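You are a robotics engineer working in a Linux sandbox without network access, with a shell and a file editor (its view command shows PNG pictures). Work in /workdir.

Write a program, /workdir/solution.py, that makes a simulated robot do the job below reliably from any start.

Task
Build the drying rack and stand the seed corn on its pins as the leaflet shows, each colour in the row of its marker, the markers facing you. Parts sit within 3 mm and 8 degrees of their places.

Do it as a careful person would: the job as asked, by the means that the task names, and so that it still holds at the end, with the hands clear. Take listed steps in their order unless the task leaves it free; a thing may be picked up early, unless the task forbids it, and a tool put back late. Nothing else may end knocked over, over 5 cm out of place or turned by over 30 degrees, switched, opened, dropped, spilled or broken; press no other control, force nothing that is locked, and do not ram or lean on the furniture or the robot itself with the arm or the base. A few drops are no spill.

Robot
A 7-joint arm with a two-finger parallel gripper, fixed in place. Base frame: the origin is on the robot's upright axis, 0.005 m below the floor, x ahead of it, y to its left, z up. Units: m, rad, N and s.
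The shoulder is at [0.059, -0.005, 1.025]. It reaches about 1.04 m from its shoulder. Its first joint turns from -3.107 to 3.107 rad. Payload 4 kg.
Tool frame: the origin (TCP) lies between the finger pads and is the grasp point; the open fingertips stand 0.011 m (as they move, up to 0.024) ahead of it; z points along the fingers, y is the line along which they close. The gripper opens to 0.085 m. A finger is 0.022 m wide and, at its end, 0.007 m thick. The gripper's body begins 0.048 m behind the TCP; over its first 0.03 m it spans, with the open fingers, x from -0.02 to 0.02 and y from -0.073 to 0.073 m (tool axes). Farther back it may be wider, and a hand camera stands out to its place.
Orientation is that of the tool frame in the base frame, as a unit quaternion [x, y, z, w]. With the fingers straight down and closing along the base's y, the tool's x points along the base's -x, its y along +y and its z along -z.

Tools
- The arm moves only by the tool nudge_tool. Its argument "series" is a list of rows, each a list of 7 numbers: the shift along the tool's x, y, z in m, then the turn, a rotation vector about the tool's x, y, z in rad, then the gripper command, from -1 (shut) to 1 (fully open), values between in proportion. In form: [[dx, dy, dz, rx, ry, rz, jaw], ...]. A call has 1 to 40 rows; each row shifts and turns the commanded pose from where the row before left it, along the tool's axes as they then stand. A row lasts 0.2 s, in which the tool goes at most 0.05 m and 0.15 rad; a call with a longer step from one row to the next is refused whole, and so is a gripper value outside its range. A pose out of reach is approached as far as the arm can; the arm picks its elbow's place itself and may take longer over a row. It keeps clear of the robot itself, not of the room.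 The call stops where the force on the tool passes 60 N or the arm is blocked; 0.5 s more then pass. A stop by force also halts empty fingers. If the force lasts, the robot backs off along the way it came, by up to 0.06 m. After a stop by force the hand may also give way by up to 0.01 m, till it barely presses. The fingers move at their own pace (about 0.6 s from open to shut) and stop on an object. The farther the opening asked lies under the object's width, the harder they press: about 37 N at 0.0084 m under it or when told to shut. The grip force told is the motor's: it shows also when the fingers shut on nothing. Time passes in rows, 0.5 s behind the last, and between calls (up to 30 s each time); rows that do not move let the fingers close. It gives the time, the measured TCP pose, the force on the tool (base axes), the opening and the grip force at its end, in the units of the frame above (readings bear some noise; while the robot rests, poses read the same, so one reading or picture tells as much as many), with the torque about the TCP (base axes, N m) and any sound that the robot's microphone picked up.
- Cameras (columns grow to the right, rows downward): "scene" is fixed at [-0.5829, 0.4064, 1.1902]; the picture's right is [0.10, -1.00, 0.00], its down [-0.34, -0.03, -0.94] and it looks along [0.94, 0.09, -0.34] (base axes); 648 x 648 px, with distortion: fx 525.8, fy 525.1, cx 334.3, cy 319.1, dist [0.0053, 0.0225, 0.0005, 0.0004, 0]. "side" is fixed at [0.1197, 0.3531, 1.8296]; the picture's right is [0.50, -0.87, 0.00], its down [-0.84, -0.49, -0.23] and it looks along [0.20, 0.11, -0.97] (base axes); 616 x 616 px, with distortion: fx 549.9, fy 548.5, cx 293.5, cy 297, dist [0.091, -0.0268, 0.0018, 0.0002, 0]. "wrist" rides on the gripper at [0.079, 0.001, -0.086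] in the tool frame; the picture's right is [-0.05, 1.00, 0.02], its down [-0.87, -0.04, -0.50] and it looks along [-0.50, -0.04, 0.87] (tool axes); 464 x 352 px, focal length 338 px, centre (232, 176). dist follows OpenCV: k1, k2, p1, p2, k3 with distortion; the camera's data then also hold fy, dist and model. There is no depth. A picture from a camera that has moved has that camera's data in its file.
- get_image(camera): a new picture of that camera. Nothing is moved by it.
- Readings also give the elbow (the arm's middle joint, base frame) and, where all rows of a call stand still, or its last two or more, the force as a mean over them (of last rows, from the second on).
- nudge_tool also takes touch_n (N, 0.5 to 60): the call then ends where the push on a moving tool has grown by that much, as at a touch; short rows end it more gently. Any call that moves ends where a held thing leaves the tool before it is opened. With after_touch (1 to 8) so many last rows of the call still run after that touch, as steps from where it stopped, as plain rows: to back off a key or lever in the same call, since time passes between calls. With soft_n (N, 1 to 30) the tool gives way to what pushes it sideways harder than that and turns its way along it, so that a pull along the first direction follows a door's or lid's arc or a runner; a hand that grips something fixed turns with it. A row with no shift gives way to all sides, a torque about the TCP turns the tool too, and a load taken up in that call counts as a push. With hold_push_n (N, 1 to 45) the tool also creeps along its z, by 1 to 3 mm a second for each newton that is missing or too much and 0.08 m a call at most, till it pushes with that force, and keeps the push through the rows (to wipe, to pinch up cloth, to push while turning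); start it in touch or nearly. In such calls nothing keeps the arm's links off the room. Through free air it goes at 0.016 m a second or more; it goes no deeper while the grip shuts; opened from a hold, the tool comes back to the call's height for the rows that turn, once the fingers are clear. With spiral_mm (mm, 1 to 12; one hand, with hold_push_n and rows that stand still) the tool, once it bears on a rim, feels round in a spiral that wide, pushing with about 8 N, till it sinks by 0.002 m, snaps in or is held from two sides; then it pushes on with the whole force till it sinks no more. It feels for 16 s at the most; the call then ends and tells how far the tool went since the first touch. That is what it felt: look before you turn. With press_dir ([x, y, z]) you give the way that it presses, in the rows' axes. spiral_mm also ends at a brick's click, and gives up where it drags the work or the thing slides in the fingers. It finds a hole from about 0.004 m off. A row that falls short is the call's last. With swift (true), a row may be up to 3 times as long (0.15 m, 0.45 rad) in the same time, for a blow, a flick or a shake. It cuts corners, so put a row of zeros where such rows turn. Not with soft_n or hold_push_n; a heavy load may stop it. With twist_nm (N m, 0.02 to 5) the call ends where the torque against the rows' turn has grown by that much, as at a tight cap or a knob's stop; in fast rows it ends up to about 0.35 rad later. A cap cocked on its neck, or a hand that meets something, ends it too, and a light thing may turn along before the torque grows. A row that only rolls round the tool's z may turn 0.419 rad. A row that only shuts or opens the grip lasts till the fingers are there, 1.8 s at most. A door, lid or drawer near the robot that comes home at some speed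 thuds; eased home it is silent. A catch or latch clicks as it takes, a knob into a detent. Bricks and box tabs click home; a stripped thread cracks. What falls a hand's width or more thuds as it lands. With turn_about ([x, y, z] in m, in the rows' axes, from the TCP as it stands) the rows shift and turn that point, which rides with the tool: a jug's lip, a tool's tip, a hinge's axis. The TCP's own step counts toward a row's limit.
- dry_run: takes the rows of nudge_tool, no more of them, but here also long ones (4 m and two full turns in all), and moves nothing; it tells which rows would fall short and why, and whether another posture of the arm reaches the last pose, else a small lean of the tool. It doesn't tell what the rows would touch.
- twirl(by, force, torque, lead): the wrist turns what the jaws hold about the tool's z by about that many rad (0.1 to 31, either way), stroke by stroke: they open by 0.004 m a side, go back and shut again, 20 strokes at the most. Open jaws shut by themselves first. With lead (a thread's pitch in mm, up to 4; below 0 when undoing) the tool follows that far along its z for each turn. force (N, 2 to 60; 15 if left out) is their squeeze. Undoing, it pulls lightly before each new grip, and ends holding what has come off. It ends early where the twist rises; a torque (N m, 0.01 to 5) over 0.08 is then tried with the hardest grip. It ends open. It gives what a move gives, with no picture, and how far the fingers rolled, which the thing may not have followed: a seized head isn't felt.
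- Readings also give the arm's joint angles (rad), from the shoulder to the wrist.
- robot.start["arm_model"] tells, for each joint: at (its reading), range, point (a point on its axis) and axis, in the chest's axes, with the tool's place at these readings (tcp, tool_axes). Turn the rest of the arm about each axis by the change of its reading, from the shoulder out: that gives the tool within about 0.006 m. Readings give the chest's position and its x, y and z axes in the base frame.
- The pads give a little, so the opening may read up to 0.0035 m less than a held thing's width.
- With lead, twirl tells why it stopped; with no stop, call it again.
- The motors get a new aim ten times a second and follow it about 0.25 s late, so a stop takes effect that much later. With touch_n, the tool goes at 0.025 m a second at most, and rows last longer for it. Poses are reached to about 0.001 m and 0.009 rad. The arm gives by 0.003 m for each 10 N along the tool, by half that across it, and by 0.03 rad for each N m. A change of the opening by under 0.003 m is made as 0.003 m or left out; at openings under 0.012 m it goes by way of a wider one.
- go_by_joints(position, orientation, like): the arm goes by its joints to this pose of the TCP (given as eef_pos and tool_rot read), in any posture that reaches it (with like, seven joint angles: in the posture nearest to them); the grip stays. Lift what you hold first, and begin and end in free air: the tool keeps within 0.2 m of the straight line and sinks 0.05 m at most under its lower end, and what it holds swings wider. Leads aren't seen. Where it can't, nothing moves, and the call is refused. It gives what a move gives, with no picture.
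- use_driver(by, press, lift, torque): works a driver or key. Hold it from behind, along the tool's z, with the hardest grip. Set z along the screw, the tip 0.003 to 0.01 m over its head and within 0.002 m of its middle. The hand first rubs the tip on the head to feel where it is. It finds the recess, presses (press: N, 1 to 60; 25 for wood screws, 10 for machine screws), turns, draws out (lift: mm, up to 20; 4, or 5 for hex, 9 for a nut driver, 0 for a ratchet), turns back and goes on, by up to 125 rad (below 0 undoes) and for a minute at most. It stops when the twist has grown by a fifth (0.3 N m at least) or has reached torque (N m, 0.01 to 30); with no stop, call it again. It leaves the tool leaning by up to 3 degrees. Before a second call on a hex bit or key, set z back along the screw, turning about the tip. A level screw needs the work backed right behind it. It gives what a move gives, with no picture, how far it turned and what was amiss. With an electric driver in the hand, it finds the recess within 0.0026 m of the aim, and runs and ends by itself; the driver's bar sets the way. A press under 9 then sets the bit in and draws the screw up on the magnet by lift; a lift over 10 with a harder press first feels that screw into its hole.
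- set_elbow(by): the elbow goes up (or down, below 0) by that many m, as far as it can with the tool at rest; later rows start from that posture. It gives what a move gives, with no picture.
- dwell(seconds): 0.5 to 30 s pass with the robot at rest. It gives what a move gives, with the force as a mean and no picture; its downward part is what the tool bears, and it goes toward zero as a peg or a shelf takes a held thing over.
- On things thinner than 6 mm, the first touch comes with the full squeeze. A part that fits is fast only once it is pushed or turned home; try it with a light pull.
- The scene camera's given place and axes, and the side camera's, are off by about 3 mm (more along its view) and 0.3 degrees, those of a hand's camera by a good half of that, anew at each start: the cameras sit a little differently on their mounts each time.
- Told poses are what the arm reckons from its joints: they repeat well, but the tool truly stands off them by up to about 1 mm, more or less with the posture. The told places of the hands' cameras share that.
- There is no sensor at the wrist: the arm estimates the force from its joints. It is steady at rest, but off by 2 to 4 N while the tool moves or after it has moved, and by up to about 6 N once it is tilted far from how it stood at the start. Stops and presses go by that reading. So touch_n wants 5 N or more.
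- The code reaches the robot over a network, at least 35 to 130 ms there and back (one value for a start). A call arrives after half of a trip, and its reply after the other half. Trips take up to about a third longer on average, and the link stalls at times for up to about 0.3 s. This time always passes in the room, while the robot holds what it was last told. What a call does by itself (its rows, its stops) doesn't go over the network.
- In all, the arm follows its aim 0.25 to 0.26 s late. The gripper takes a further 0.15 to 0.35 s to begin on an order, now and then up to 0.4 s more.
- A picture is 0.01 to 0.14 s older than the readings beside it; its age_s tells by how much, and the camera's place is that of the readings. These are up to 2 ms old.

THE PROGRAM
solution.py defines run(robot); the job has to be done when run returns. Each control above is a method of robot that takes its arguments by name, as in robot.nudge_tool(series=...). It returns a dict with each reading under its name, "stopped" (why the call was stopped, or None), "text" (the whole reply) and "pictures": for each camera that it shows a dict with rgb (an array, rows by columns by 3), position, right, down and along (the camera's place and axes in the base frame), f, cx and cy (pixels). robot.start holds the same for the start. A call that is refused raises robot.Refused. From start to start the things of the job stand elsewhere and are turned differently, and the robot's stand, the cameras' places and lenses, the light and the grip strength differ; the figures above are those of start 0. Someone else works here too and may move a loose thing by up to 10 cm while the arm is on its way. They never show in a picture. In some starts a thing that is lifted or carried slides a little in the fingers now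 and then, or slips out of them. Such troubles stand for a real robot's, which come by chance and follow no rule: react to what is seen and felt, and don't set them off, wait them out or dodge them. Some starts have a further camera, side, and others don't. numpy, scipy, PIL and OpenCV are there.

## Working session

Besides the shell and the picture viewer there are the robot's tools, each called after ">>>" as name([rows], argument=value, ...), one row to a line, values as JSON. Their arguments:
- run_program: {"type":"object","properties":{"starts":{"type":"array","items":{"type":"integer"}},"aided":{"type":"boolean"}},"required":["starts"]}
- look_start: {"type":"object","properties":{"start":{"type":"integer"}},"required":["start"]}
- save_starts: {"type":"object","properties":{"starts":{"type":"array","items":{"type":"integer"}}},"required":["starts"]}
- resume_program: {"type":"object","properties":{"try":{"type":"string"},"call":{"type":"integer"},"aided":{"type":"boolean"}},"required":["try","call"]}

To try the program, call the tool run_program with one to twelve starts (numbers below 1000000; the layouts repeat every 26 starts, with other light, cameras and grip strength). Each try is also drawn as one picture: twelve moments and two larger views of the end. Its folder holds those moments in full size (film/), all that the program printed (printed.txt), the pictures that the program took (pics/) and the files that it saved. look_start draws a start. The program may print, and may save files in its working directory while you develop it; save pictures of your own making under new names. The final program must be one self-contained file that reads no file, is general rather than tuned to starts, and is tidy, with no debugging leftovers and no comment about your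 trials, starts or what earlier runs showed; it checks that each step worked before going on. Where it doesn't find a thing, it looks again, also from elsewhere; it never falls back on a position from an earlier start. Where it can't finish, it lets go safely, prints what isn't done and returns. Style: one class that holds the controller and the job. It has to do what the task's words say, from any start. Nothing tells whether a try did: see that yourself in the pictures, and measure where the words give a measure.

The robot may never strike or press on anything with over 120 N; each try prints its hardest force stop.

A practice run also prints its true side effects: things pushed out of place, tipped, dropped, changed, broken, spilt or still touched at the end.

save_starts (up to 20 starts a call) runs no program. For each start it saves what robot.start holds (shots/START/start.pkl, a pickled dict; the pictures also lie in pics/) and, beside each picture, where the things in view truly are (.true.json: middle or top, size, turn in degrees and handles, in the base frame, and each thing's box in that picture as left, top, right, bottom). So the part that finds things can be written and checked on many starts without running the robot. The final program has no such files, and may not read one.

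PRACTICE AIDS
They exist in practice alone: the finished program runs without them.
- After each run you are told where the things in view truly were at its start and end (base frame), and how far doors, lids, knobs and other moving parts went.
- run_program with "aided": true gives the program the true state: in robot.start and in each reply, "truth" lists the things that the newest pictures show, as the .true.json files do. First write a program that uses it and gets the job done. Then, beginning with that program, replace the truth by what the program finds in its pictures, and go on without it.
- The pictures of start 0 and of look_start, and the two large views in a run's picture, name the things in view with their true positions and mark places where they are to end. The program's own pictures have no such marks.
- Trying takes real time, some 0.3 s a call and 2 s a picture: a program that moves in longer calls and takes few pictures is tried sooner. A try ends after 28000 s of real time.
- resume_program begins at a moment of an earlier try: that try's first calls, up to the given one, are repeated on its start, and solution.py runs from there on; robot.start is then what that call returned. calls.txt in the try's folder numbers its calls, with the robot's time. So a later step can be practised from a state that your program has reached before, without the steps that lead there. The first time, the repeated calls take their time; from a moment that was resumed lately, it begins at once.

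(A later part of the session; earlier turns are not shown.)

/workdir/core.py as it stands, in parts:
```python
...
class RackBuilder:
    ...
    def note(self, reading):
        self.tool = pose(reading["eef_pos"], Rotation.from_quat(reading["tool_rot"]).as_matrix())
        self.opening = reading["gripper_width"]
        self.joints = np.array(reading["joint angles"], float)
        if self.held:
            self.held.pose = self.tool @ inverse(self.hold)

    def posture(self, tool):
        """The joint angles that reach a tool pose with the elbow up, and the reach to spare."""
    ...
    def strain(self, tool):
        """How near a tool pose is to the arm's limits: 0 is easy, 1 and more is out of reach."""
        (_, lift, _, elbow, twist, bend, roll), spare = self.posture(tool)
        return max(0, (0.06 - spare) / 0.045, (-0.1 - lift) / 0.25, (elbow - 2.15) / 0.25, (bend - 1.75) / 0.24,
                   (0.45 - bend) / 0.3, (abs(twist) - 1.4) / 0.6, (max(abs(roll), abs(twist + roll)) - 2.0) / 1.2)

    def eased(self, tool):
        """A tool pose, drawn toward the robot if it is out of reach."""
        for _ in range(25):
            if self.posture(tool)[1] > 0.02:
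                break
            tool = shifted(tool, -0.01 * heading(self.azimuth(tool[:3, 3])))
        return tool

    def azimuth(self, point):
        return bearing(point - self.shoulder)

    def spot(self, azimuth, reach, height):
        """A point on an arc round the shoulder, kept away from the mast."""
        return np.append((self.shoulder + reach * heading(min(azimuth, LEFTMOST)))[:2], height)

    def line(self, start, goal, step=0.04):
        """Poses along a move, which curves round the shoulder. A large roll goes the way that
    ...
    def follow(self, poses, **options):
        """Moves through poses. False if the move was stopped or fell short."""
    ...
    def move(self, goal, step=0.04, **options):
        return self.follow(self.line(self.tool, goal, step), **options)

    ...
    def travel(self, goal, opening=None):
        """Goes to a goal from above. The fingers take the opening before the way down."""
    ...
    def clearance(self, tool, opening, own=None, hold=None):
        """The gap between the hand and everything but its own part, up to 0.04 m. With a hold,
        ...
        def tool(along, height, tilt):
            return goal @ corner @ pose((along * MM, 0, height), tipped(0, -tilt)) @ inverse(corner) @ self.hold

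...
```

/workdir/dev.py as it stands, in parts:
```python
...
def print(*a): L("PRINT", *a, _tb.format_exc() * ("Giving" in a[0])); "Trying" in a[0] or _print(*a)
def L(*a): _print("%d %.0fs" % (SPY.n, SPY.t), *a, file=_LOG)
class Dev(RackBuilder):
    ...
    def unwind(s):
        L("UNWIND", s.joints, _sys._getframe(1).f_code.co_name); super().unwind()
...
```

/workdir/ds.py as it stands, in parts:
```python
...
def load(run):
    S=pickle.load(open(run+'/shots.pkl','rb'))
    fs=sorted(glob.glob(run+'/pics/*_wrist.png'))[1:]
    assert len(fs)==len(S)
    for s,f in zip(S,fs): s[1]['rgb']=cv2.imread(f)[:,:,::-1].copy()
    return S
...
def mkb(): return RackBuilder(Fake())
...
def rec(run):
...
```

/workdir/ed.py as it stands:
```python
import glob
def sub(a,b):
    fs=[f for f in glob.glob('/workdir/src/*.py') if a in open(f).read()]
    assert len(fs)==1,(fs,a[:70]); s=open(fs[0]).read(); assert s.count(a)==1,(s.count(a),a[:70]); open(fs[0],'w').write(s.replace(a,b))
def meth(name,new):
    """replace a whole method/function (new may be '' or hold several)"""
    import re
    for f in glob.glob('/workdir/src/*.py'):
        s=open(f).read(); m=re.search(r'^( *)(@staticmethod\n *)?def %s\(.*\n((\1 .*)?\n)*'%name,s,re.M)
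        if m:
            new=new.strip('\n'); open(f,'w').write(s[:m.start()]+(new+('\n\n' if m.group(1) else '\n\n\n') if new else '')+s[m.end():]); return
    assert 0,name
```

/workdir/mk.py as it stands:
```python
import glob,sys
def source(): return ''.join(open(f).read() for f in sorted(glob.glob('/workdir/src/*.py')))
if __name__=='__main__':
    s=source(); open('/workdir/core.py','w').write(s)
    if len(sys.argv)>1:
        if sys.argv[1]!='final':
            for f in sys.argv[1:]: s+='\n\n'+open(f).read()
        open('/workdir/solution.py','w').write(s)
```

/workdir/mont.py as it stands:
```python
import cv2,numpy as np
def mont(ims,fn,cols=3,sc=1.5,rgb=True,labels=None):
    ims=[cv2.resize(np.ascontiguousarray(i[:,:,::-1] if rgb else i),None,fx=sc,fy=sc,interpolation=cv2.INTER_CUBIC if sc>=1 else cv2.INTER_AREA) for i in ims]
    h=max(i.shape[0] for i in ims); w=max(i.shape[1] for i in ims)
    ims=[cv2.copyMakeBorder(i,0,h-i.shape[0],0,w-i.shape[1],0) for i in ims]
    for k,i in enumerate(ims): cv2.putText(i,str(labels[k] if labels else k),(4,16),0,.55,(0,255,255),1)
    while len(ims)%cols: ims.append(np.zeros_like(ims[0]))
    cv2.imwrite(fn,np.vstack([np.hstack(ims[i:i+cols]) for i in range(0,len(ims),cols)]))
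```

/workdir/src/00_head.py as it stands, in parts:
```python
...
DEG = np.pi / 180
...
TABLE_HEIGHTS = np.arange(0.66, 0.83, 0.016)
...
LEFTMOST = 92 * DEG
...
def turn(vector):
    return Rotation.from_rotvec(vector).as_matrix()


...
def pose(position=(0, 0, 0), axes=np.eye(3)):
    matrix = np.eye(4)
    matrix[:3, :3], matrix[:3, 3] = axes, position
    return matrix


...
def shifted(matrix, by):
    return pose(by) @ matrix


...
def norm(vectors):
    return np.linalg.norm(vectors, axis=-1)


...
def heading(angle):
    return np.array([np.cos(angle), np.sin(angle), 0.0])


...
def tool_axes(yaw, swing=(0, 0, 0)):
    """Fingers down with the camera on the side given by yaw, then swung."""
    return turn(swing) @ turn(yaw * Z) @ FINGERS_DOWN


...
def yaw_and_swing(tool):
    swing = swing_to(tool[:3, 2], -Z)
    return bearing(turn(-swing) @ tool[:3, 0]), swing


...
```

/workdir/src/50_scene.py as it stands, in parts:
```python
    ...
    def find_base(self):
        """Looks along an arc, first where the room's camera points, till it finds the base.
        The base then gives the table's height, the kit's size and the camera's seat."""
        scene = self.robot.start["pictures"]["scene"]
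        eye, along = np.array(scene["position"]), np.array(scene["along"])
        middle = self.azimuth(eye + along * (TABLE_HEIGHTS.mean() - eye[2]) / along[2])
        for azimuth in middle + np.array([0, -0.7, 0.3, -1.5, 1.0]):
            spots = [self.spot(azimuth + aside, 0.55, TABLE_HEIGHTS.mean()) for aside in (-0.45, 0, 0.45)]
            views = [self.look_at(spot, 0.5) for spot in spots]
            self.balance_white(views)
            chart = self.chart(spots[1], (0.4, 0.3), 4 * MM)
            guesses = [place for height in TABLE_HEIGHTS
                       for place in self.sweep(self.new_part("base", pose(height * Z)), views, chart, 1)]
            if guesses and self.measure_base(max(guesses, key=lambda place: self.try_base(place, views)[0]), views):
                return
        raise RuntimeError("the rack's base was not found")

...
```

```bash
cd /workdir && grep -v " refit \| seat .* ok \|>> nudge_tool {[^}]*} stops so far" runs/023_start2044/log.txt | grep -v "^[0-9]* [0-9]*s hunt\| cal " | awk '$1>=200 && $1<=327 || $1>=362 && $1<=480' | cut -c1-230 | head -70; echo; grep -c UNWIND runs/02[13]_*/log.txt | tr '\n' ' '; grep -c REFUSED runs/0[12]*/log.txt | grep -v ":0" | tr '\n' ' '
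```

```text
202 306s pick s#15 side [192.9 628.1 752.4 | yaw -113.34 tilt 0.04] sure 0.81 cost 0.6 gap 20/19 lean 0/0 strain 0.0/0.8 [ 5.  0. 52.]
211 321s   held w 9.2 34.5
214 328s   f#557 fitted side v70 0.88 d [-0.1  1.   0.8] [ 0.4 -0.3 -0.2] TRUE[ 0.2 -0.5  0.4] t0
214 328s   f#558 fitted side v70 0.86 d [-0.4  0.2 17. ] [ 0.7 -0.3 -0.1] TRUE[ 1.  -0.5  2.5] t0
214 328s   f#559 fitted side v70 0.61 d [-1.4 -1.7 10.8] [-1.6  1.1 -0.1] TRUE[  3.2  -0.7 -17.7] t0
214 328s   f#560 fitted side v70 0.87 d [0.  0.9 0.6] [-0.1  0.1 -0.2] TRUE[ 0.3 -0.4  0.2] t0
214 328s   f#561 fitted side v70 0.87 d [-0.   1.1  0.6] [ 0.3 -0.3 -0.2] TRUE[ 0.1 -0.5  0.1] t0
214 328s   hold f#562 v70 foot [-0.7 -0.3  0.6] rot 0.2 TRUE[ 1.1 -0.1 -0.5] t0 -> TRUE[ 0.3 -0.4  0.2] t0
220 338s   lower short 1.5 xy [-0.4  0.1] F [-0.1, 0.0, 1.2] 
223 342s UNWIND [ 1.05  1.12 -0.99  0.86  0.85  1.48  2.57] look_at
225 354s    >> go_by_joints {'position': [0.16464696212584995, 0.4889477811691716, 1.1041105502347364], 'like': [1.360148015735326, 0.4572974902657138, 0.0, 1.0777224238954013, -0.0, 1.6065727394286782, 1.412443090066397e-17], 'or
231 361s === FILL 2 rail try 1 s#16
238 369s pick s#17 rail [50.8 675.6 752.1 | yaw 45.91 tilt 0.01] sure 0.89 cost 0.1 gap 8/18 lean 0/0 strain 0.1/0.0 [-0.  0. 26.]
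247 384s   held w 16.8 35.1
249 387s   f#573 fitted rail v77 0.84 d [ 0.6 -0.3  0.4] [-0.  -0.1 -0. ] TRUE[-0.5 -0.   0.1] t1
249 387s   f#574 fitted rail v77 0.82 d [ 0.1 -0.1 -0. ] [ 0.1  0.1 -0. ] TRUE[-1.  -0.  -0.3] t1
249 387s   f#575 fitted rail v77 0.83 d [ 0.9 -0.5  0.8] [-0.2 -0.3 -0. ] TRUE[-0.2 -0.   0.4] t1
249 387s   hold f#576 v77 foot [ 0.2 -0.  -0. ] rot 0.1 TRUE[-1.2  0.1 -0.3] t1 -> TRUE[-1.  -0.  -0.3] t1
252 394s   lower short -0.0 xy [-0.1  0.3] F [-0.7, 0.1, 2.2] 
260 408s === FILL 3 rail try 1 s#18
267 418s pick s#19 rail [90.9 651.5 752.0 | yaw 42.68 tilt 0.05] sure 0.88 cost 0.0 gap 9/27 lean 0/0 strain 0.0/0.0 [-0.  0. 26.]
276 433s   held w 16.8 35.2
278 436s   f#584 fitted rail v84 0.82 d [ 0.2 -0.4 -0.2] [ 0.2 -0.1 -0.1] TRUE[-0.5 -0.2  0.2] t0
278 436s   f#585 fitted rail v84 0.80 d [-0.  -0.3 -0.3] [ 0.2  0.1 -0.1] TRUE[-0.8 -0.1  0.1] t0
278 436s   f#586 fitted rail v84 0.83 d [ 0.4 -0.5  0.1] [ 0.2 -0.2 -0.2] TRUE[-0.3 -0.2  0.5] t0
278 436s   hold f#587 v84 foot [ 0.  -0.2 -0.3] rot 0.2 TRUE[-0.9  0.1  0.4] t0 -> TRUE[-0.8 -0.1  0.1] t0
281 443s   lower short 0.1 xy [-0.2  0.4] F [-0.1, 0.0, -0.9] 
289 456s === FILL 4 rail try 1 s#20
296 465s pick s#21 rail [11.2 699.8 752.3 | yaw 48.90 tilt 0.04] sure 0.86 cost 1.0 gap 10/28 lean 10/10 strain 0.0/0.5 [-3.  0. 28.]
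305 480s   held w 16.8 35.1
308 486s   f#594 fitted rail v91 0.83 d [-0.1  0.5 -0.4] [-0.3 -0.4 -0. ] TRUE[ 0.2 -0.8 -0.7] t0
308 486s   f#595 fitted rail v91 0.81 d [-0.1  0.3 -0.3] [-0.3 -0.3 -0. ] TRUE[ 0.1 -0.7 -0.5] t0
308 486s   f#596 fitted rail v91 0.83 d [-0.2  0.5 -0.2] [-0.3 -0.5 -0. ] TRUE[ 0.2 -0.8 -0.4] t0
308 486s   hold f#597 v91 foot [ 0.1 -0.2 -0.3] rot 0.4 TRUE[-0.1 -0.4 -0.2] t0 -> TRUE[ 0.1 -0.7 -0.5] t0
311 493s   lower short 0.5 xy [-0.2  0.8] F [-0.2, 0.1, 1.0] 
319 506s === FILL 5 red marker try 1 s#22
327 523s pick s#23 red marker [458.5 184.6 756.8 | yaw -7.91 tilt 101.03] sure 0.80 cost 4.0 gap 10/40 lean 51/50 strain 0.8/0.0 [ 0. 21. 41.]
362 592s PRINT While setting a part down: the arm did not get to its goal. 
367 613s UNWIND [-0.3   1.19 -1.39  1.59 -1.96 -1.4   2.26] look_at
368 616s REFUSED go_by_joints it found no way there; nothing moved
369 620s    >> set_elbow {'by': 0.3} out of reach, approached as far as the arm can: row 1 / stops so far: 2
374 627s UNWIND [ 0.34  0.65 -1.22  1.46 -2.26 -1.    2.62] look_at
376 638s    >> go_by_joints {'position': [0.3124151704409572, 0.43166775970108157, 1.1041105502347364], 'like': [1.0418425905807895, 0.4572974902657138, 0.0, 1.0777224238954013, -0.0, 1.6065727394286782, -2.886454393214277e-17], '
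379 641s === FILL 5 red marker try 2 s#24
387 652s pick s#25 red marker [555.9 171.9 743.9 | yaw -83.63 tilt 79.05] sure 0.35 cost 7.6 gap 11/9 lean 11/11 strain 0.0/0.0 [ 0. 20. 36.]
396 672s   held w 39.5 34.5
399 680s   f#624 fitted red marker v104 0.55 d [ 0.  -0.3  8.3] [ 0.7 -0.4  0. ] TRUE[-2.2  0.3  3. ] t123
399 680s   f#625 fitted red marker v104 0.42 d [-0.7 -0.1  1.3] [ 0.  -0.1  0. ] TRUE[-2.9  0.7 -4. ] t123
399 680s   f#626 fitted red marker v104 0.60 d [1.2 0.  4.8] [  5.4 -23.6   0.1] TRUE[-0.9  0.3 -0.5] t123
399 680s   hold f#627 v104 foot [0. 0. 0.] rot 0.0 TRUE[-2.1  0.6 -5.3] t123 -> TRUE[-2.1  0.6 -5.3] t123
402 685s   lower short 2.9 xy [ 0.1 -0.1] F [-0.2, 1.1, 1.0] JAM
405 689s === FILL 5 red marker try 3 s#26
412 699s pick s#27 red marker [82.1 675.9 764.8 | yaw -75.91 tilt 101.00] sure 0.88 cost 3.3 gap 10/40 lean 51/50 strain 0.1/0.0 [ 0. 21. 41.]
421 716s   held w 39.5 34.1
424 722s   f#630 fitted red marker v109 0.85 d [ 0.8  0.3 -0.4] [ 0.1 -1.4  0. ] TRUE[ 0.   0.1 -0.6] t0
424 722s   f#631 fitted red marker v109 0.82 d [ 0.2  0.1 -0.3] [ 0.  -0.2  0. ] TRUE[ 0.7  0.2 -0.5] t0
424 722s   f#632 fitted red marker v109 0.87 d [ 0.5  0.3 -0.2] [ 0.9 -4.5  0. ] TRUE[ 0.3  0.1 -0.4] t0
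424 722s   hold f#633 v109 foot [-0.3 -0.  -0.3] rot 0.2 TRUE[ 0.9  0.2 -0.2] t0 -> TRUE[ 0.7  0.2 -0.5] t0
427 728s   lower short -0.1 xy [0.9 0.5] F [-2.0, -1.4, 2.5] 
430 732s === FILL 5 red marker try 4 s#28
437 743s pick s#29 red marker [8.1 608.4 752.5 | yaw 104.16 tilt 0.01] sure 0.82 cost 1.0 gap 40/22 lean 10/10 strain 0.0/0.0 [ 0.  2. 48.]
446 758s   held w 39.5 34.9
448 761s   f#636 fitted red marker v114 0.86 d [ 0.6  0.6 -1.5] [ 0.  -0.3 -0. ] TRUE[ 0.  -0.4 -0.6] t0
448 761s   f#637 fitted red marker v114 0.83 d [ 0.3  0.4 -1.8] [ 0.1 -0.2 -0. ] TRUE[-0.2 -0.2 -0.9] t0
448 761s   f#638 fitted red marker v114 0.87 d [1.3 2.2 2.2] [-1.3  0.2 -0. ] TRUE[ 1.8 -0.4  3.1] t0
448 761s   hold f#639 v114 foot [ 0.6 -0.2 -1.8] rot 0.3 TRUE[-0.7 -0.1  0.9] t0 -> TRUE[-0.2 -0.2 -0.9] t0
451 767s   lower short 1.6 xy [-0.2  0.5] F [1.0, 0.7, 1.5] 
459 778s === FILL 6 yellow marker try 1 s#30
467 788s pick s#31 yellow marker [426.7 297.8 752.1 | yaw 101.29 tilt 0.08] sure 0.85 cost 0.2 gap 14/9 lean 10/10 strain 0.0/0.0 [-3.  0. 51.]
476 804s   held w 7.5 34.4

runs/021_start72/log.txt:2 runs/021_start73/log.txt:1 runs/021_start74/log.txt:2 runs/021_start75/log.txt:2 runs/021_start76/log.txt:1 runs/021_start77/log.txt:3 runs/021_start78/log.txt:0 runs/021_start79/log.txt:2 runs/021_start80/log.txt:2 runs/021_start81/log.txt:0 runs/021_start82/log.txt:2 runs/021_start83/log.txt:2 runs/023_start2028/log.txt:2 runs/023_start2030/log.txt:3 runs/023_start2035/log.txt:0 runs/023_start2036/log.txt:12 runs/023_start2037/log.txt:3 runs/023_start2038/log.txt:2 runs/023_start2040/log.txt:1 runs/023_start2041/log.txt:1 runs/023_start2044/log.txt:11 runs/023_start2046/log.txt:2 runs/023_start2047/log.txt:3 runs/023_start2049/log.txt:1 runs/012_start26/log.txt:1 runs/012_start28/log.txt:1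 runs/012_start35/log.txt:2 runs/012_start36/log.txt:1 runs/012_start43/log.txt:10 runs/012_start49/log.txt:541 runs/012_start50/log.txt:1 runs/014_start43/log.txt:2 runs/023_start2044/log.txt:7 
```

```bash
cd /workdir && export OMP_NUM_THREADS=1 && python3 mk.py && grep -m3 -n "stops so far" runs/023_start2044/log.txt | cut -c1-250; grep -n -m1 -B3 "stops so far: 2" runs/023_start2044/log.txt | cut -c1-250; grep -l "stops so far" runs/02[13]*/log.txt; cat > t_route.py <<'EOF'
from ds import *
import sys
R=[]
for r in sorted(glob.glob('runs/02[0-9]_*/rec.pkl')+glob.glob('runs/01[5-9]_*/rec.pkl')):
    try: meta,snaps=pickle.load(open(r,'rb'))
    except Exception: continue
    b=mkb()
    st=pickle.loads(snaps[-1]['state']); b.shoulder=st['shoulder']
    for i in range(1,len(meta)):
        t0,t1=meta[i-1][1],meta[i][1]
        b.joints=b.posture(t0)[0]; level=max(t0[2,3]+.03,t1[2,3])+.03
        up,over=(b.eased(shifted(e,(level-e[2,3])*Z)) for e in (t0,t1))
        Q=np.array([b.posture(t)[0] for t in [t0]+b.line(t0,up)+b.line(up,over)+b.line(over,t1)])
        R.append((Q[:,5].min(),abs(Q[:,4]).max(),r[5:-8],i,meta[i][4],Q))
R.sort(key=lambda x:x[0]); print(len(R))
for x in R[:25]: print('%.2f %.2f'%x[:2],x[2:5],x[5][0,3:],x[5][-1,3:])
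meta,_=pickle.load(open('runs/023_start2044/rec.pkl','rb'))
t=[m[1] for m in meta if m[4]==331][0]
for h in (0,.05,.1,.15,.2,.25): print(b.posture(shifted(t,h*Z))[0])
EOF
python3 t_route.py
```

```text
1:2 2s    >> nudge_tool {} stops so far: 1 / stopped in row 2: the arm was blocked (arm near the robot's body); the commanded pose is now the measured one
3:3 3s    >> nudge_tool {} stops so far: 2 / stopped in row 2: the arm was blocked (arm near the robot's body); the commanded pose is now the measured one
4:4 8s    >> go_by_joints {'position': [0.14227223825250235, 0.4932015037087519, 1.1800000000000002], 'like': [1.4057029118347832, 0.49567591561321833, 0.0, 0.7696931243255346, -0.0, 1.8762236136510404, 1.8209425338334707e-17], 'orientation': [0.7630
1-2 2s    >> nudge_tool {} stops so far: 1 / stopped in row 2: the arm was blocked (arm near the robot's body); the commanded pose is now the measured one
2-2 2s UNWIND [ 1.23  0.16 -0.4   1.53  0.06  1.46  1.52] travel
3:3 3s    >> nudge_tool {} stops so far: 2 / stopped in row 2: the arm was blocked (arm near the robot's body); the commanded pose is now the measured one
runs/021_start75/log.txt
runs/023_start2044/log.txt
12600
0.01 1.92 ('023_start2036', 419, 1245) [ 1.36  1.05  1.15 -2.34] [ 2.21 -1.47  0.58 -0.79]
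0.23 2.99 ('023_start2047', 217, 835) [ 2.    1.34  0.98 -2.49] [ 2.26 -1.57  0.55 -0.73]
0.30 1.09 ('023_start2036', 293, 931) [ 1.17  0.08  0.9  -0.1 ] [ 1.94  1.09  0.3  -1.51]
0.30 1.56 ('023_start2036', 294, 939) [ 1.94  1.09  0.3  -1.51] [ 2.04  1.56  0.36 -2.01]
0.32 0.99 ('020_start64', 69, 206) [ 1.72 -0.99  0.32  1.54] [ 1.44 -0.96  1.18 -0.89]
0.32 0.99 ('020_start64', 68, 198) [ 1.59 -0.25  0.51  0.32] [ 1.72 -0.99  0.32  1.54]
0.36 1.56 ('023_start2036', 295, 948) [ 2.04  1.56  0.36 -2.01] [1.67 0.   0.89 0.11]
0.38 0.00 ('021_start82', 31, 83) [ 2.19 -0.    0.38  1.23] [2.19 0.   0.38 1.22]
0.38 0.00 ('021_start82', 32, 85) [2.19 0.   0.38 1.22] [2.2  0.   0.38 1.22]
0.38 0.01 ('021_start82', 33, 87) [2.2  0.   0.38 1.22] [2.17 0.01 0.4  1.1 ]
0.38 0.00 ('021_start82', 30, 81) [ 2.18 -0.    0.39  1.25] [ 2.19 -0.    0.38  1.23]
0.38 0.02 ('015_start56', 32, 80) [2.19 0.02 0.39 1.21] [2.2  0.02 0.38 1.2 ]
0.38 0.02 ('015_start56', 33, 82) [2.2  0.02 0.38 1.2 ] [2.17 0.01 0.39 1.1 ]
0.38 0.37 ('020_start59', 399, 1323) [ 1.83  0.22  0.83 -0.4 ] [ 1.14  0.37  0.38 -0.46]
0.38 0.37 ('020_start59', 400, 1325) [ 1.14  0.37  0.38 -0.46] [0.7  0.03 0.81 0.02]
0.39 0.07 ('015_start56', 217, 808) [1.8  0.01 1.05 0.06] [ 2.22 -0.07  0.39 -2.87]
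0.39 0.23 ('015_start56', 218, 816) [ 2.22 -0.07  0.39 -2.87] [ 1.1  -0.23  1.14  1.87]
0.39 0.01 ('021_start82', 29, 79) [ 2.14 -0.01  0.52  1.26] [ 2.18 -0.    0.39  1.25]
0.39 0.02 ('015_start56', 31, 78) [2.18 0.01 0.39 1.22] [2.19 0.02 0.39 1.21]
0.39 0.36 ('020_start59', 405, 1340) [ 1.14  0.36  0.39 -0.44] [0.72 0.01 0.8  0.03]
0.39 0.36 ('020_start59', 404, 1338) [ 1.84  0.22  0.81 -0.41] [ 1.14  0.36  0.39 -0.44]
0.39 0.37 ('020_start59', 390, 1301) [ 1.14  0.37  0.39 -0.46] [0.7  0.03 0.81 0.02]
0.39 0.37 ('020_start59', 389, 1299) [ 1.83  0.23  0.83 -0.41] [ 1.14  0.37  0.39 -0.46]
0.39 0.00 ('015_start56', 29, 74) [2.14 0.   0.53 1.25] [2.18 0.   0.39 1.23]
0.39 0.01 ('015_start56', 30, 76) [2.18 0.   0.39 1.23] [2.18 0.01 0.39 1.22]
[-0.27  0.82  0.    2.11 -1.29  0.94  2.89]
[-0.27  0.69  0.    2.11 -1.2   0.98  2.73]
[-0.27  0.56  0.    2.09 -1.11  1.04  2.57]
[-0.27  0.45  0.    2.05 -1.03  1.12  2.41]
[-0.27  0.35  0.    1.98 -0.97  1.2   2.26]
[-0.27  0.27  0.    1.9  -0.93  1.3   2.12]
```

```bash
cd /workdir && export OMP_NUM_THREADS=1 && for f in runs/02[123]_*/calls.txt; do head -7 $f | grep -q go_by && echo $f; done; cat > t.py <<'EOF'
from ds import *
b=mkb()
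for s in range(26):
    try: st=pickle.load(open('shots/%d/start.pkl'%s,'rb'))
    except Exception: continue
    p=np.array(st['eef_pos']); print(s,np.array(st['joint angles']),'az %.2f r %.2f z %.2f'%(b.azimuth(p),norm((p-b.shoulder)[:2]),p[2]))
print(b.robot.start['arm_model']['range'])
EOF
python3 t.py; cat mk.py; cat x_hook.py | head -20
```

```text
runs/021_start72/calls.txt
runs/021_start74/calls.txt
runs/021_start75/calls.txt
runs/021_start77/calls.txt
runs/021_start82/calls.txt
runs/022_start1021/calls.txt
runs/022_start1028/calls.txt
runs/023_start2037/calls.txt
runs/023_start2044/calls.txt
runs/023_start2046/calls.txt
0 [-0.24  0.3  -0.81  1.79  0.23  1.15  2.5 ] az 0.40 r 0.37 z 0.99
1 [ 0.28  0.39  0.74  1.6  -0.27  1.26 -2.63] az -0.24 r 0.43 z 1.01
2 [ 0.67  0.36 -0.14  1.6   0.05  1.18  2.33] az 0.77 r 0.44 z 0.99
3 [ 0.79  0.2  -0.04  1.66  0.01  1.29  2.3 ] az 0.83 r 0.38 z 1.04
4 [ 0.59  0.78  1.47  1.41 -0.78  1.62 -2.34] az -0.13 r 0.48 z 1.02
5 [ 0.98  0.33 -0.01  1.64  0.    1.17  2.15] az 0.99 r 0.42 z 0.99
6 [ 0.02  0.25  0.51  1.59 -0.12  1.34 -2.64] az -0.37 r 0.40 z 1.05
7 [ 0.56  0.5  -0.19  1.4   0.09  1.25  2.39] az 0.68 r 0.50 z 0.99
8 [ 0.22  0.53 -0.5   1.41  0.26  1.26  2.4 ] az 0.53 r 0.49 z 0.99
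9 [ 1.15  0.33 -0.05  1.55  0.02  1.27  1.94] az 1.19 r 0.43 z 1.02
10 [ 0.66  0.38 -0.1   1.39  0.04  1.38  2.39] az 0.73 r 0.46 z 1.05
11 [-0.18  0.51 -0.81  1.44  0.37  1.35  2.49] az 0.33 r 0.46 z 1.02
12 [ 1.22  0.3  -0.    1.72  0.    1.13  1.92] az 1.22 r 0.41 z 0.98
13 [ 1.38  0.29 -0.04  1.46  0.01  1.38  1.72] az 1.41 r 0.43 z 1.06
14 [-0.37  0.63 -0.96  1.39  0.51  1.39  2.55] az 0.17 r 0.48 z 1.00
15 [-0.51  0.44 -1.11  1.6   0.41  1.35  2.49] az 0.24 r 0.40 z 1.03
16 [1.49 0.32 0.   1.37 0.   1.45 1.66] az 1.49 r 0.45 z 1.08
17 [ 1.59  0.39 -0.03  1.49  0.01  1.26  1.52] az 1.61 r 0.46 z 1.01
18 [ 0.39  0.3  -0.27  1.35  0.08  1.5   2.48] az 0.59 r 0.43 z 1.10
19 [ 1.    0.49 -0.03  1.44  0.01  1.22  2.11] az 1.02 r 0.49 z 0.98
20 [-0.12  0.53 -0.79  1.19  0.37  1.56  2.54] az 0.32 r 0.49 z 1.08
21 [ 0.21  0.29  0.89  1.56 -0.23  1.4  -2.44] az -0.45 r 0.41 z 1.06
22 [-0.46  0.34 -1.02  1.67  0.29  1.3   2.53] az 0.31 r 0.38 z 1.03
23 [ 1.28  0.33 -0.03  1.5   0.01  1.31  1.83] az 1.30 r 0.44 z 1.03
24 [ 1.54  0.39 -0.04  1.51  0.02  1.24  1.56] az 1.57 r 0.46 z 1.00
25 [-0.52  0.43 -1.19  1.46  0.4   1.52  2.48] az 0.26 r 0.40 z 1.09
[[-3.05433, 3.05433], [-2.19911, 2.19911], [-3.05433, 3.05433], [0.03491, 2.53073], [-3.05433, 3.05433], [-2.04204, 2.04204], [-3.05433, 3.05433]]
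import glob,sys
def source(): return ''.join(open(f).read() for f in sorted(glob.glob('/workdir/src/*.py')))
if __name__=='__main__':
    s=source(); open('/workdir/core.py','w').write(s)
    if len(sys.argv)>1:
        if sys.argv[1]!='final':
            for f in sys.argv[1:]: s+='\n\n'+open(f).read()
        open('/workdir/solution.py','w').write(s)
class Hooker(Dev):
    err = np.zeros(3)
    def hook_in(s, goal, depth):
        b0 = s.base.pose.copy(); r = super().hook_in(goal @ pose(s.err * MM), depth); L("HOOK", s.err, "%.1f" % (r * 1e3)); return r
    def follow(s, poses, **o):
        r = super().follow(poses, **o)
        if "hook_in" in (_sys._getframe(1).f_code.co_name, _sys._getframe(2).f_code.co_name) and o: L("     step", r, SPY.last["ft_force"], SPY.last["torque"])
        return r
def main(b):
    b.__class__ = Hooker
    b.find_base(); b.survey(); b.lay_out_seats(*b.read_leaflet()); b.face_base()
    for k in (0, 1):
        seat = b.seats[k]
        for e in ((0, 0), (2, 0), (-2, 0), (1, 1.3), (-1, -1.3)):
            b.err = np.array([*e, 0.])
            if seat.part:
                p = seat.part; pl = b.plan(p, b.seat_turns(seat)); b.pick(pl); b0 = b.base.pose.copy()
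                if b.insert(seat, np.eye(4)): seat.part, p.seat = p, seat; b.check_rack()
                else: b.let_go()
                L("RESULT", e, bool(seat.part), "base moved", P(inverse(b0) @ b.base.pose))
```

```bash
cd /workdir && export OMP_NUM_THREADS=1 && cat > e.py <<'EOF'
from ed import *
meth('route','''
    def crossing(self, start, goal):
        """Poses along a long move. The hand is stood upright half way if it would else come in line with the
        forearm, where the wrist can flip."""
        poses = self.line(start, goal)
        twists, bends = np.transpose([self.posture(tool)[0][4:6] for tool in poses])
        if len(poses) < 4 or bends.min() > 0.55 and abs(twists).max() < 2:
            return poses
        middle = poses[len(poses) // 2 - 1]
        middle = self.eased(pose(middle[:3, 3], tool_axes(yaw_and_swing(middle)[0])))
        return self.line(start, middle) + self.line(middle, goal)

    def route(self, goal):
        """Poses up and across, at the lowest height that is clear of everything, to above a goal."""
        for level in max(self.tool[2, 3], goal[2, 3]) + np.arange(0, 0.3, 0.03):
            up, over = (self.eased(shifted(end, (level - end[2, 3]) * Z)) for end in (self.tool, goal))
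            across = self.crossing(up, over)
            if all(self.clearance(tool, self.opening, self.held, self.hold) > 0.02 for tool in across):
                break
        return self.line(self.tool, up) + [up] + across
''')
sub('''        middle = self.azimuth(eye + along * (TABLE_HEIGHTS.mean() - eye[2]) / along[2])
''','''        middle = self.azimuth(eye + along * (TABLE_HEIGHTS.mean() - eye[2]) / along[2])
        self.unwind()
''')
EOF
python3 e.py && cat > x_flip.py <<'EOF'
def main(b):
    b.find_base(); az0 = min(b.azimuth(b.middle(b.base)), .6); rng = np.random.default_rng(int(az0 * 1e3 + b.scale * 1e5))
    def by_joints(t):
        try:
            b.note(b.robot.go_by_joints(position=t[:3, 3].tolist(), like=b.posture(t)[0].tolist(), orientation=Rotation.from_matrix(t[:3, :3]).as_quat().tolist())); return True
        except b.robot.Refused: return False
    for k in range(6):
        while True:
            s = rng.choice([-1, 1]); sw = -50 * DEG * heading(az0 + np.pi / 2 + rng.uniform(-.2, .2))
            A, B = (pose(b.spot(az0 + t * s * .8, rng.uniform(.42, .62), b.table + .24), tool_axes(rng.uniform(-3, 3), sw)) for t in (-1, 1))
            if max(b.strain(A), b.strain(B)) < .95 and min(b.posture(t)[0][5] for t in b.line(A, B)) < .2: break
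        b.travel(A); j0 = b.joints
        ok = b.follow(b.crossing(A, B)); L("CROSS", ok, j0, b.joints, b.posture(B)[0])
        ok = b.move(A); L("DIRECT", ok, b.joints, b.posture(A)[0])
        if b.joints[5] < 0:
            if abs(b.joints[6]) > 2.5: b.follow([b.tool @ pose(axes=turn(-np.sign(b.joints[6]) * .14 * i * Z)) for i in range(1, 7)]); L(" rolled", b.joints)
            level = b.table + .36; b.move(b.eased(shifted(b.tool, (level - b.tool[2, 3]) * Z))); L(" risen", b.joints)
            az = min(b.azimuth(b.tool[:3, 3]), LEFTMOST - .2)
            for reach, lean, up in ((.5, 0, 0), (.65, .6, .1), (.75, .9, .15), (.7, 1.1, .3), (.6, .6, .3)):
                if by_joints(pose(b.spot(az, reach, level + up), tool_axes(az, -lean * heading(az + np.pi / 2)))): L(" JOINTS ok", reach, lean, b.joints); break
            else: L(" JOINTS none")
            for _ in range(3):
                if b.joints[5] < 0: b.unwind()
            if b.joints[5] < 0: return
        b.unwind()
EOF
python3 mk.py dev.py x_flip.py
```

```text
(no output)
```

>>> run_program(starts=[2044,75,69,76], aided=true)

```text
start 2044: the program ran to its end; ended at 271 s after 78 calls; force stops 0; side effects: none; picture: runs/024_start2044/film.png
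truly, at the start (base frame, m): drying rack base middle [0.277, 0.505, 0.753], turned -138.0 degrees; stepped side middle [-0.038, 0.761, 0.793], turned 136.0 degrees; stepped side middle [-0.009, 0.733, 0.793], turned 136.0 degrees; pin rail middle [0.011, 0.7, 0.771], turned -131.0 degrees; blue name marker middle [0.361, 0.282, 0.768], turned 154.0 degrees; blue corn ear middle [0.589, 0.508, 0.789], turned -154.0 degrees; blue corn ear middle [0.445, 0.362, 0.797], turned 142.0 degrees; blue corn ear middle [0.354, 0.411, 0.767], turned -107.0 degrees; pin rail middle [0.051, 0.675, 0.771], turned -134.0 degrees; yellow name marker middle [0.427, 0.298, 0.776], turned 101.0 degrees; yellow corn ear middle [0.505, 0.548, 0.789], turned 0.0 degrees; yellow corn ear middle [0.408, 0.242, 0.789], turned -138.0 degrees; yellow corn ear middle [0.528, 0.301, 0.797], turned 71.0 degrees; pin rail middle [0.091, 0.651, 0.771], turned -137.0 degrees; red name marker middle [0.456, 0.161, 0.752], turned 171.0 degrees; red corn ear middle [0.62, 0.363, 0.797], turned 120.0 degrees
truly, at the end (base frame, m): drying rack base middle [0.277, 0.505, 0.753], turned -138.0 degrees; stepped side middle [-0.038, 0.761, 0.793], turned 136.0 degrees; stepped side middle [-0.009, 0.733, 0.793], turned 136.0 degrees; pin rail middle [0.011, 0.7, 0.771], turned -131.0 degrees; blue name marker middle [0.361, 0.282, 0.768], turned 154.0 degrees; blue corn ear middle [0.589, 0.508, 0.789], turned -154.0 degrees; blue corn ear middle [0.445, 0.362, 0.797], turned 142.0 degrees; blue corn ear middle [0.354, 0.411, 0.767], turned -107.0 degrees; pin rail middle [0.051, 0.675, 0.771], turned -134.0 degrees; yellow name marker middle [0.427, 0.298, 0.776], turned 101.0 degrees; yellow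 corn ear middle [0.505, 0.548, 0.789], turned 0.0 degrees; yellow corn ear middle [0.408, 0.242, 0.789], turned -138.0 degrees; yellow corn ear middle [0.528, 0.301, 0.797], turned 71.0 degrees; pin rail middle [0.091, 0.651, 0.771], turned -137.0 degrees; red name marker middle [0.456, 0.161, 0.752], turned 171.0 degrees; red corn ear middle [0.62, 0.363, 0.797], turned 120.0 degrees

start 75: the program ran to its end; ended at 265 s after 72 calls; force stops 0; side effects: none; picture: runs/024_start75/film.png
truly, at the start (base frame, m): drying rack base middle [0.253, 0.554, 0.741], turned -120.0 degrees; stepped side middle [-0.043, 0.739, 0.782], turned 142.0 degrees; stepped side middle [-0.011, 0.713, 0.782], turned 142.0 degrees; pin rail middle [0.021, 0.693, 0.759], turned -126.0 degrees; blue name marker middle [0.352, 0.3, 0.757], turned -127.0 degrees; blue corn ear middle [0.604, 0.484, 0.778], turned -21.0 degrees; blue corn ear middle [0.637, 0.354, 0.785], turned 174.0 degrees; blue corn ear middle [0.446, 0.374, 0.785], turned 129.0 degrees; pin rail middle [0.056, 0.67, 0.759], turned -129.0 degrees; yellow name marker middle [0.445, 0.273, 0.765], turned -119.0 degrees; yellow corn ear middle [0.536, 0.461, 0.785], turned -46.0 degrees; yellow corn ear middle [0.664, 0.442, 0.778], turned 93.0 degrees; yellow corn ear middle [0.538, 0.329, 0.785], turned -5.0 degrees; pin rail middle [0.088, 0.643, 0.759], turned -126.0 degrees; red name marker middle [0.587, 0.26, 0.757], turned -17.0 degrees; red corn ear middle [0.427, 0.203, 0.778], turned 154.0 degrees
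truly, at the end (base frame, m): drying rack base middle [0.253, 0.554, 0.741], turned -120.0 degrees; stepped side middle [-0.043, 0.739, 0.782], turned 142.0 degrees; stepped side middle [-0.011, 0.713, 0.782], turned 142.0 degrees; pin rail middle [0.021, 0.693, 0.759], turned -126.0 degrees; blue name marker middle [0.352, 0.3, 0.757], turned -127.0 degrees; blue corn ear middle [0.604, 0.484, 0.778], turned -21.0 degrees; blue corn ear middle [0.637, 0.354, 0.785], turned 174.0 degrees; blue corn ear middle [0.446, 0.374, 0.785], turned 129.0 degrees; pin rail middle [0.056, 0.67, 0.759], turned -129.0 degrees; yellow name marker middle [0.445, 0.273, 0.765], turned -119.0 degrees; yellow corn ear middle [0.536, 0.461, 0.785], turned -46.0 degrees; yellow corn ear middle [0.664, 0.442, 0.778], turned 93.0 degrees; yellow corn ear middle [0.538, 0.329, 0.785], turned -5.0 degrees; pin rail middle [0.088, 0.643, 0.759], turned -126.0 degrees; red name marker middle [0.587, 0.26, 0.757], turned -17.0 degrees; red corn ear middle [0.427, 0.203, 0.778], turned 154.0 degrees

start 69: the program ran to its end; ended at 259 s after 71 calls; force stops 0; side effects: none; picture: runs/024_start69/film.png
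truly, at the start (base frame, m): drying rack base middle [0.274, 0.485, 0.756], turned -123.0 degrees; stepped side middle [-0.092, 0.674, 0.796], turned 158.0 degrees; stepped side middle [-0.056, 0.659, 0.796], turned 158.0 degrees; pin rail middle [-0.017, 0.643, 0.774], turned -112.0 degrees; blue name marker middle [0.396, 0.271, 0.779], turned -49.0 degrees; blue corn ear middle [0.588, 0.49, 0.792], turned 125.0 degrees; blue corn ear middle [0.464, 0.333, 0.799], turned 151.0 degrees; blue corn ear middle [0.408, 0.347, 0.799], turned -89.0 degrees; pin rail middle [0.021, 0.635, 0.774], turned -112.0 degrees; yellow name marker middle [0.547, 0.162, 0.772], turned 161.0 degrees; yellow corn ear middle [0.513, 0.435, 0.799], turned 35.0 degrees; yellow corn ear middle [0.42, 0.19, 0.792], turned -45.0 degrees; yellow corn ear middle [0.527, 0.306, 0.799], turned 59.0 degrees; pin rail middle [0.056, 0.613, 0.774], turned -112.0 degrees; red name marker middle [0.447, 0.239, 0.779], turned -100.0 degrees; red corn ear middle [0.66, 0.434, 0.792], turned 170.0 degrees
truly, at the end (base frame, m): drying rack base middle [0.274, 0.485, 0.756], turned -123.0 degrees; stepped side middle [-0.092, 0.674, 0.796], turned 158.0 degrees; stepped side middle [-0.056, 0.659, 0.796], turned 158.0 degrees; pin rail middle [-0.017, 0.643, 0.774], turned -112.0 degrees; blue name marker middle [0.396, 0.271, 0.779], turned -49.0 degrees; blue corn ear middle [0.588, 0.49, 0.792], turned 125.0 degrees; blue corn ear middle [0.464, 0.333, 0.799], turned 151.0 degrees; blue corn ear middle [0.408, 0.347, 0.799], turned -89.0 degrees; pin rail middle [0.021, 0.635, 0.774], turned -112.0 degrees; yellow name marker middle [0.547, 0.162, 0.772], turned 161.0 degrees; yellow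 corn ear middle [0.513, 0.435, 0.799], turned 35.0 degrees; yellow corn ear middle [0.42, 0.19, 0.792], turned -45.0 degrees; yellow corn ear middle [0.527, 0.306, 0.799], turned 59.0 degrees; pin rail middle [0.056, 0.613, 0.774], turned -112.0 degrees; red name marker middle [0.447, 0.239, 0.779], turned -100.0 degrees; red corn ear middle [0.66, 0.434, 0.792], turned 170.0 degrees

start 76: the program ran to its end; ended at 277 s after 78 calls; force stops 0; side effects: none; picture: runs/024_start76/film.png
truly, at the start (base frame, m): drying rack base middle [0.286, 0.447, 0.751], turned 145.0 degrees; stepped side middle [-0.028, 0.652, 0.792], turned 142.0 degrees; stepped side middle [0.004, 0.627, 0.792], turned 142.0 degrees; pin rail middle [0.038, 0.601, 0.769], turned -128.0 degrees; blue name marker middle [0.428, 0.18, 0.767], turned 141.0 degrees; blue corn ear middle [0.629, 0.401, 0.787], turned -98.0 degrees; blue corn ear middle [0.69, 0.297, 0.787], turned -159.0 degrees; blue corn ear middle [0.471, 0.312, 0.795], turned 77.0 degrees; pin rail middle [0.065, 0.582, 0.769], turned -129.0 degrees; yellow name marker middle [0.649, 0.227, 0.767], turned -42.0 degrees; yellow corn ear middle [0.467, 0.519, 0.787], turned 1.0 degrees; yellow corn ear middle [0.563, 0.186, 0.795], turned 143.0 degrees; yellow corn ear middle [0.586, 0.27, 0.795], turned 40.0 degrees; pin rail middle [0.092, 0.543, 0.769], turned -128.0 degrees; red name marker middle [0.525, 0.133, 0.767], turned 150.0 degrees; red corn ear middle [0.681, 0.378, 0.787], turned 157.0 degrees
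truly, at the end (base frame, m): drying rack base middle [0.286, 0.447, 0.751], turned 145.0 degrees; stepped side middle [-0.028, 0.652, 0.792], turned 142.0 degrees; stepped side middle [0.004, 0.627, 0.792], turned 142.0 degrees; pin rail middle [0.038, 0.601, 0.769], turned -128.0 degrees; blue name marker middle [0.428, 0.18, 0.767], turned 141.0 degrees; blue corn ear middle [0.629, 0.401, 0.787], turned -98.0 degrees; blue corn ear middle [0.69, 0.297, 0.787], turned -159.0 degrees; blue corn ear middle [0.471, 0.312, 0.795], turned 77.0 degrees; pin rail middle [0.065, 0.582, 0.769], turned -129.0 degrees; yellow name marker middle [0.649, 0.227, 0.767], turned -42.0 degrees; yellow corn ear middle [0.467, 0.519, 0.787], turned 1.0 degrees; yellow corn ear middle [0.563, 0.186, 0.795], turned 143.0 degrees; yellow corn ear middle [0.586, 0.27, 0.795], turned 40.0 degrees; pin rail middle [0.092, 0.543, 0.769], turned -128.0 degrees; red name marker middle [0.525, 0.133, 0.767], turned 150.0 degrees; red corn ear middle [0.681, 0.378, 0.787], turned 157.0 degrees
```

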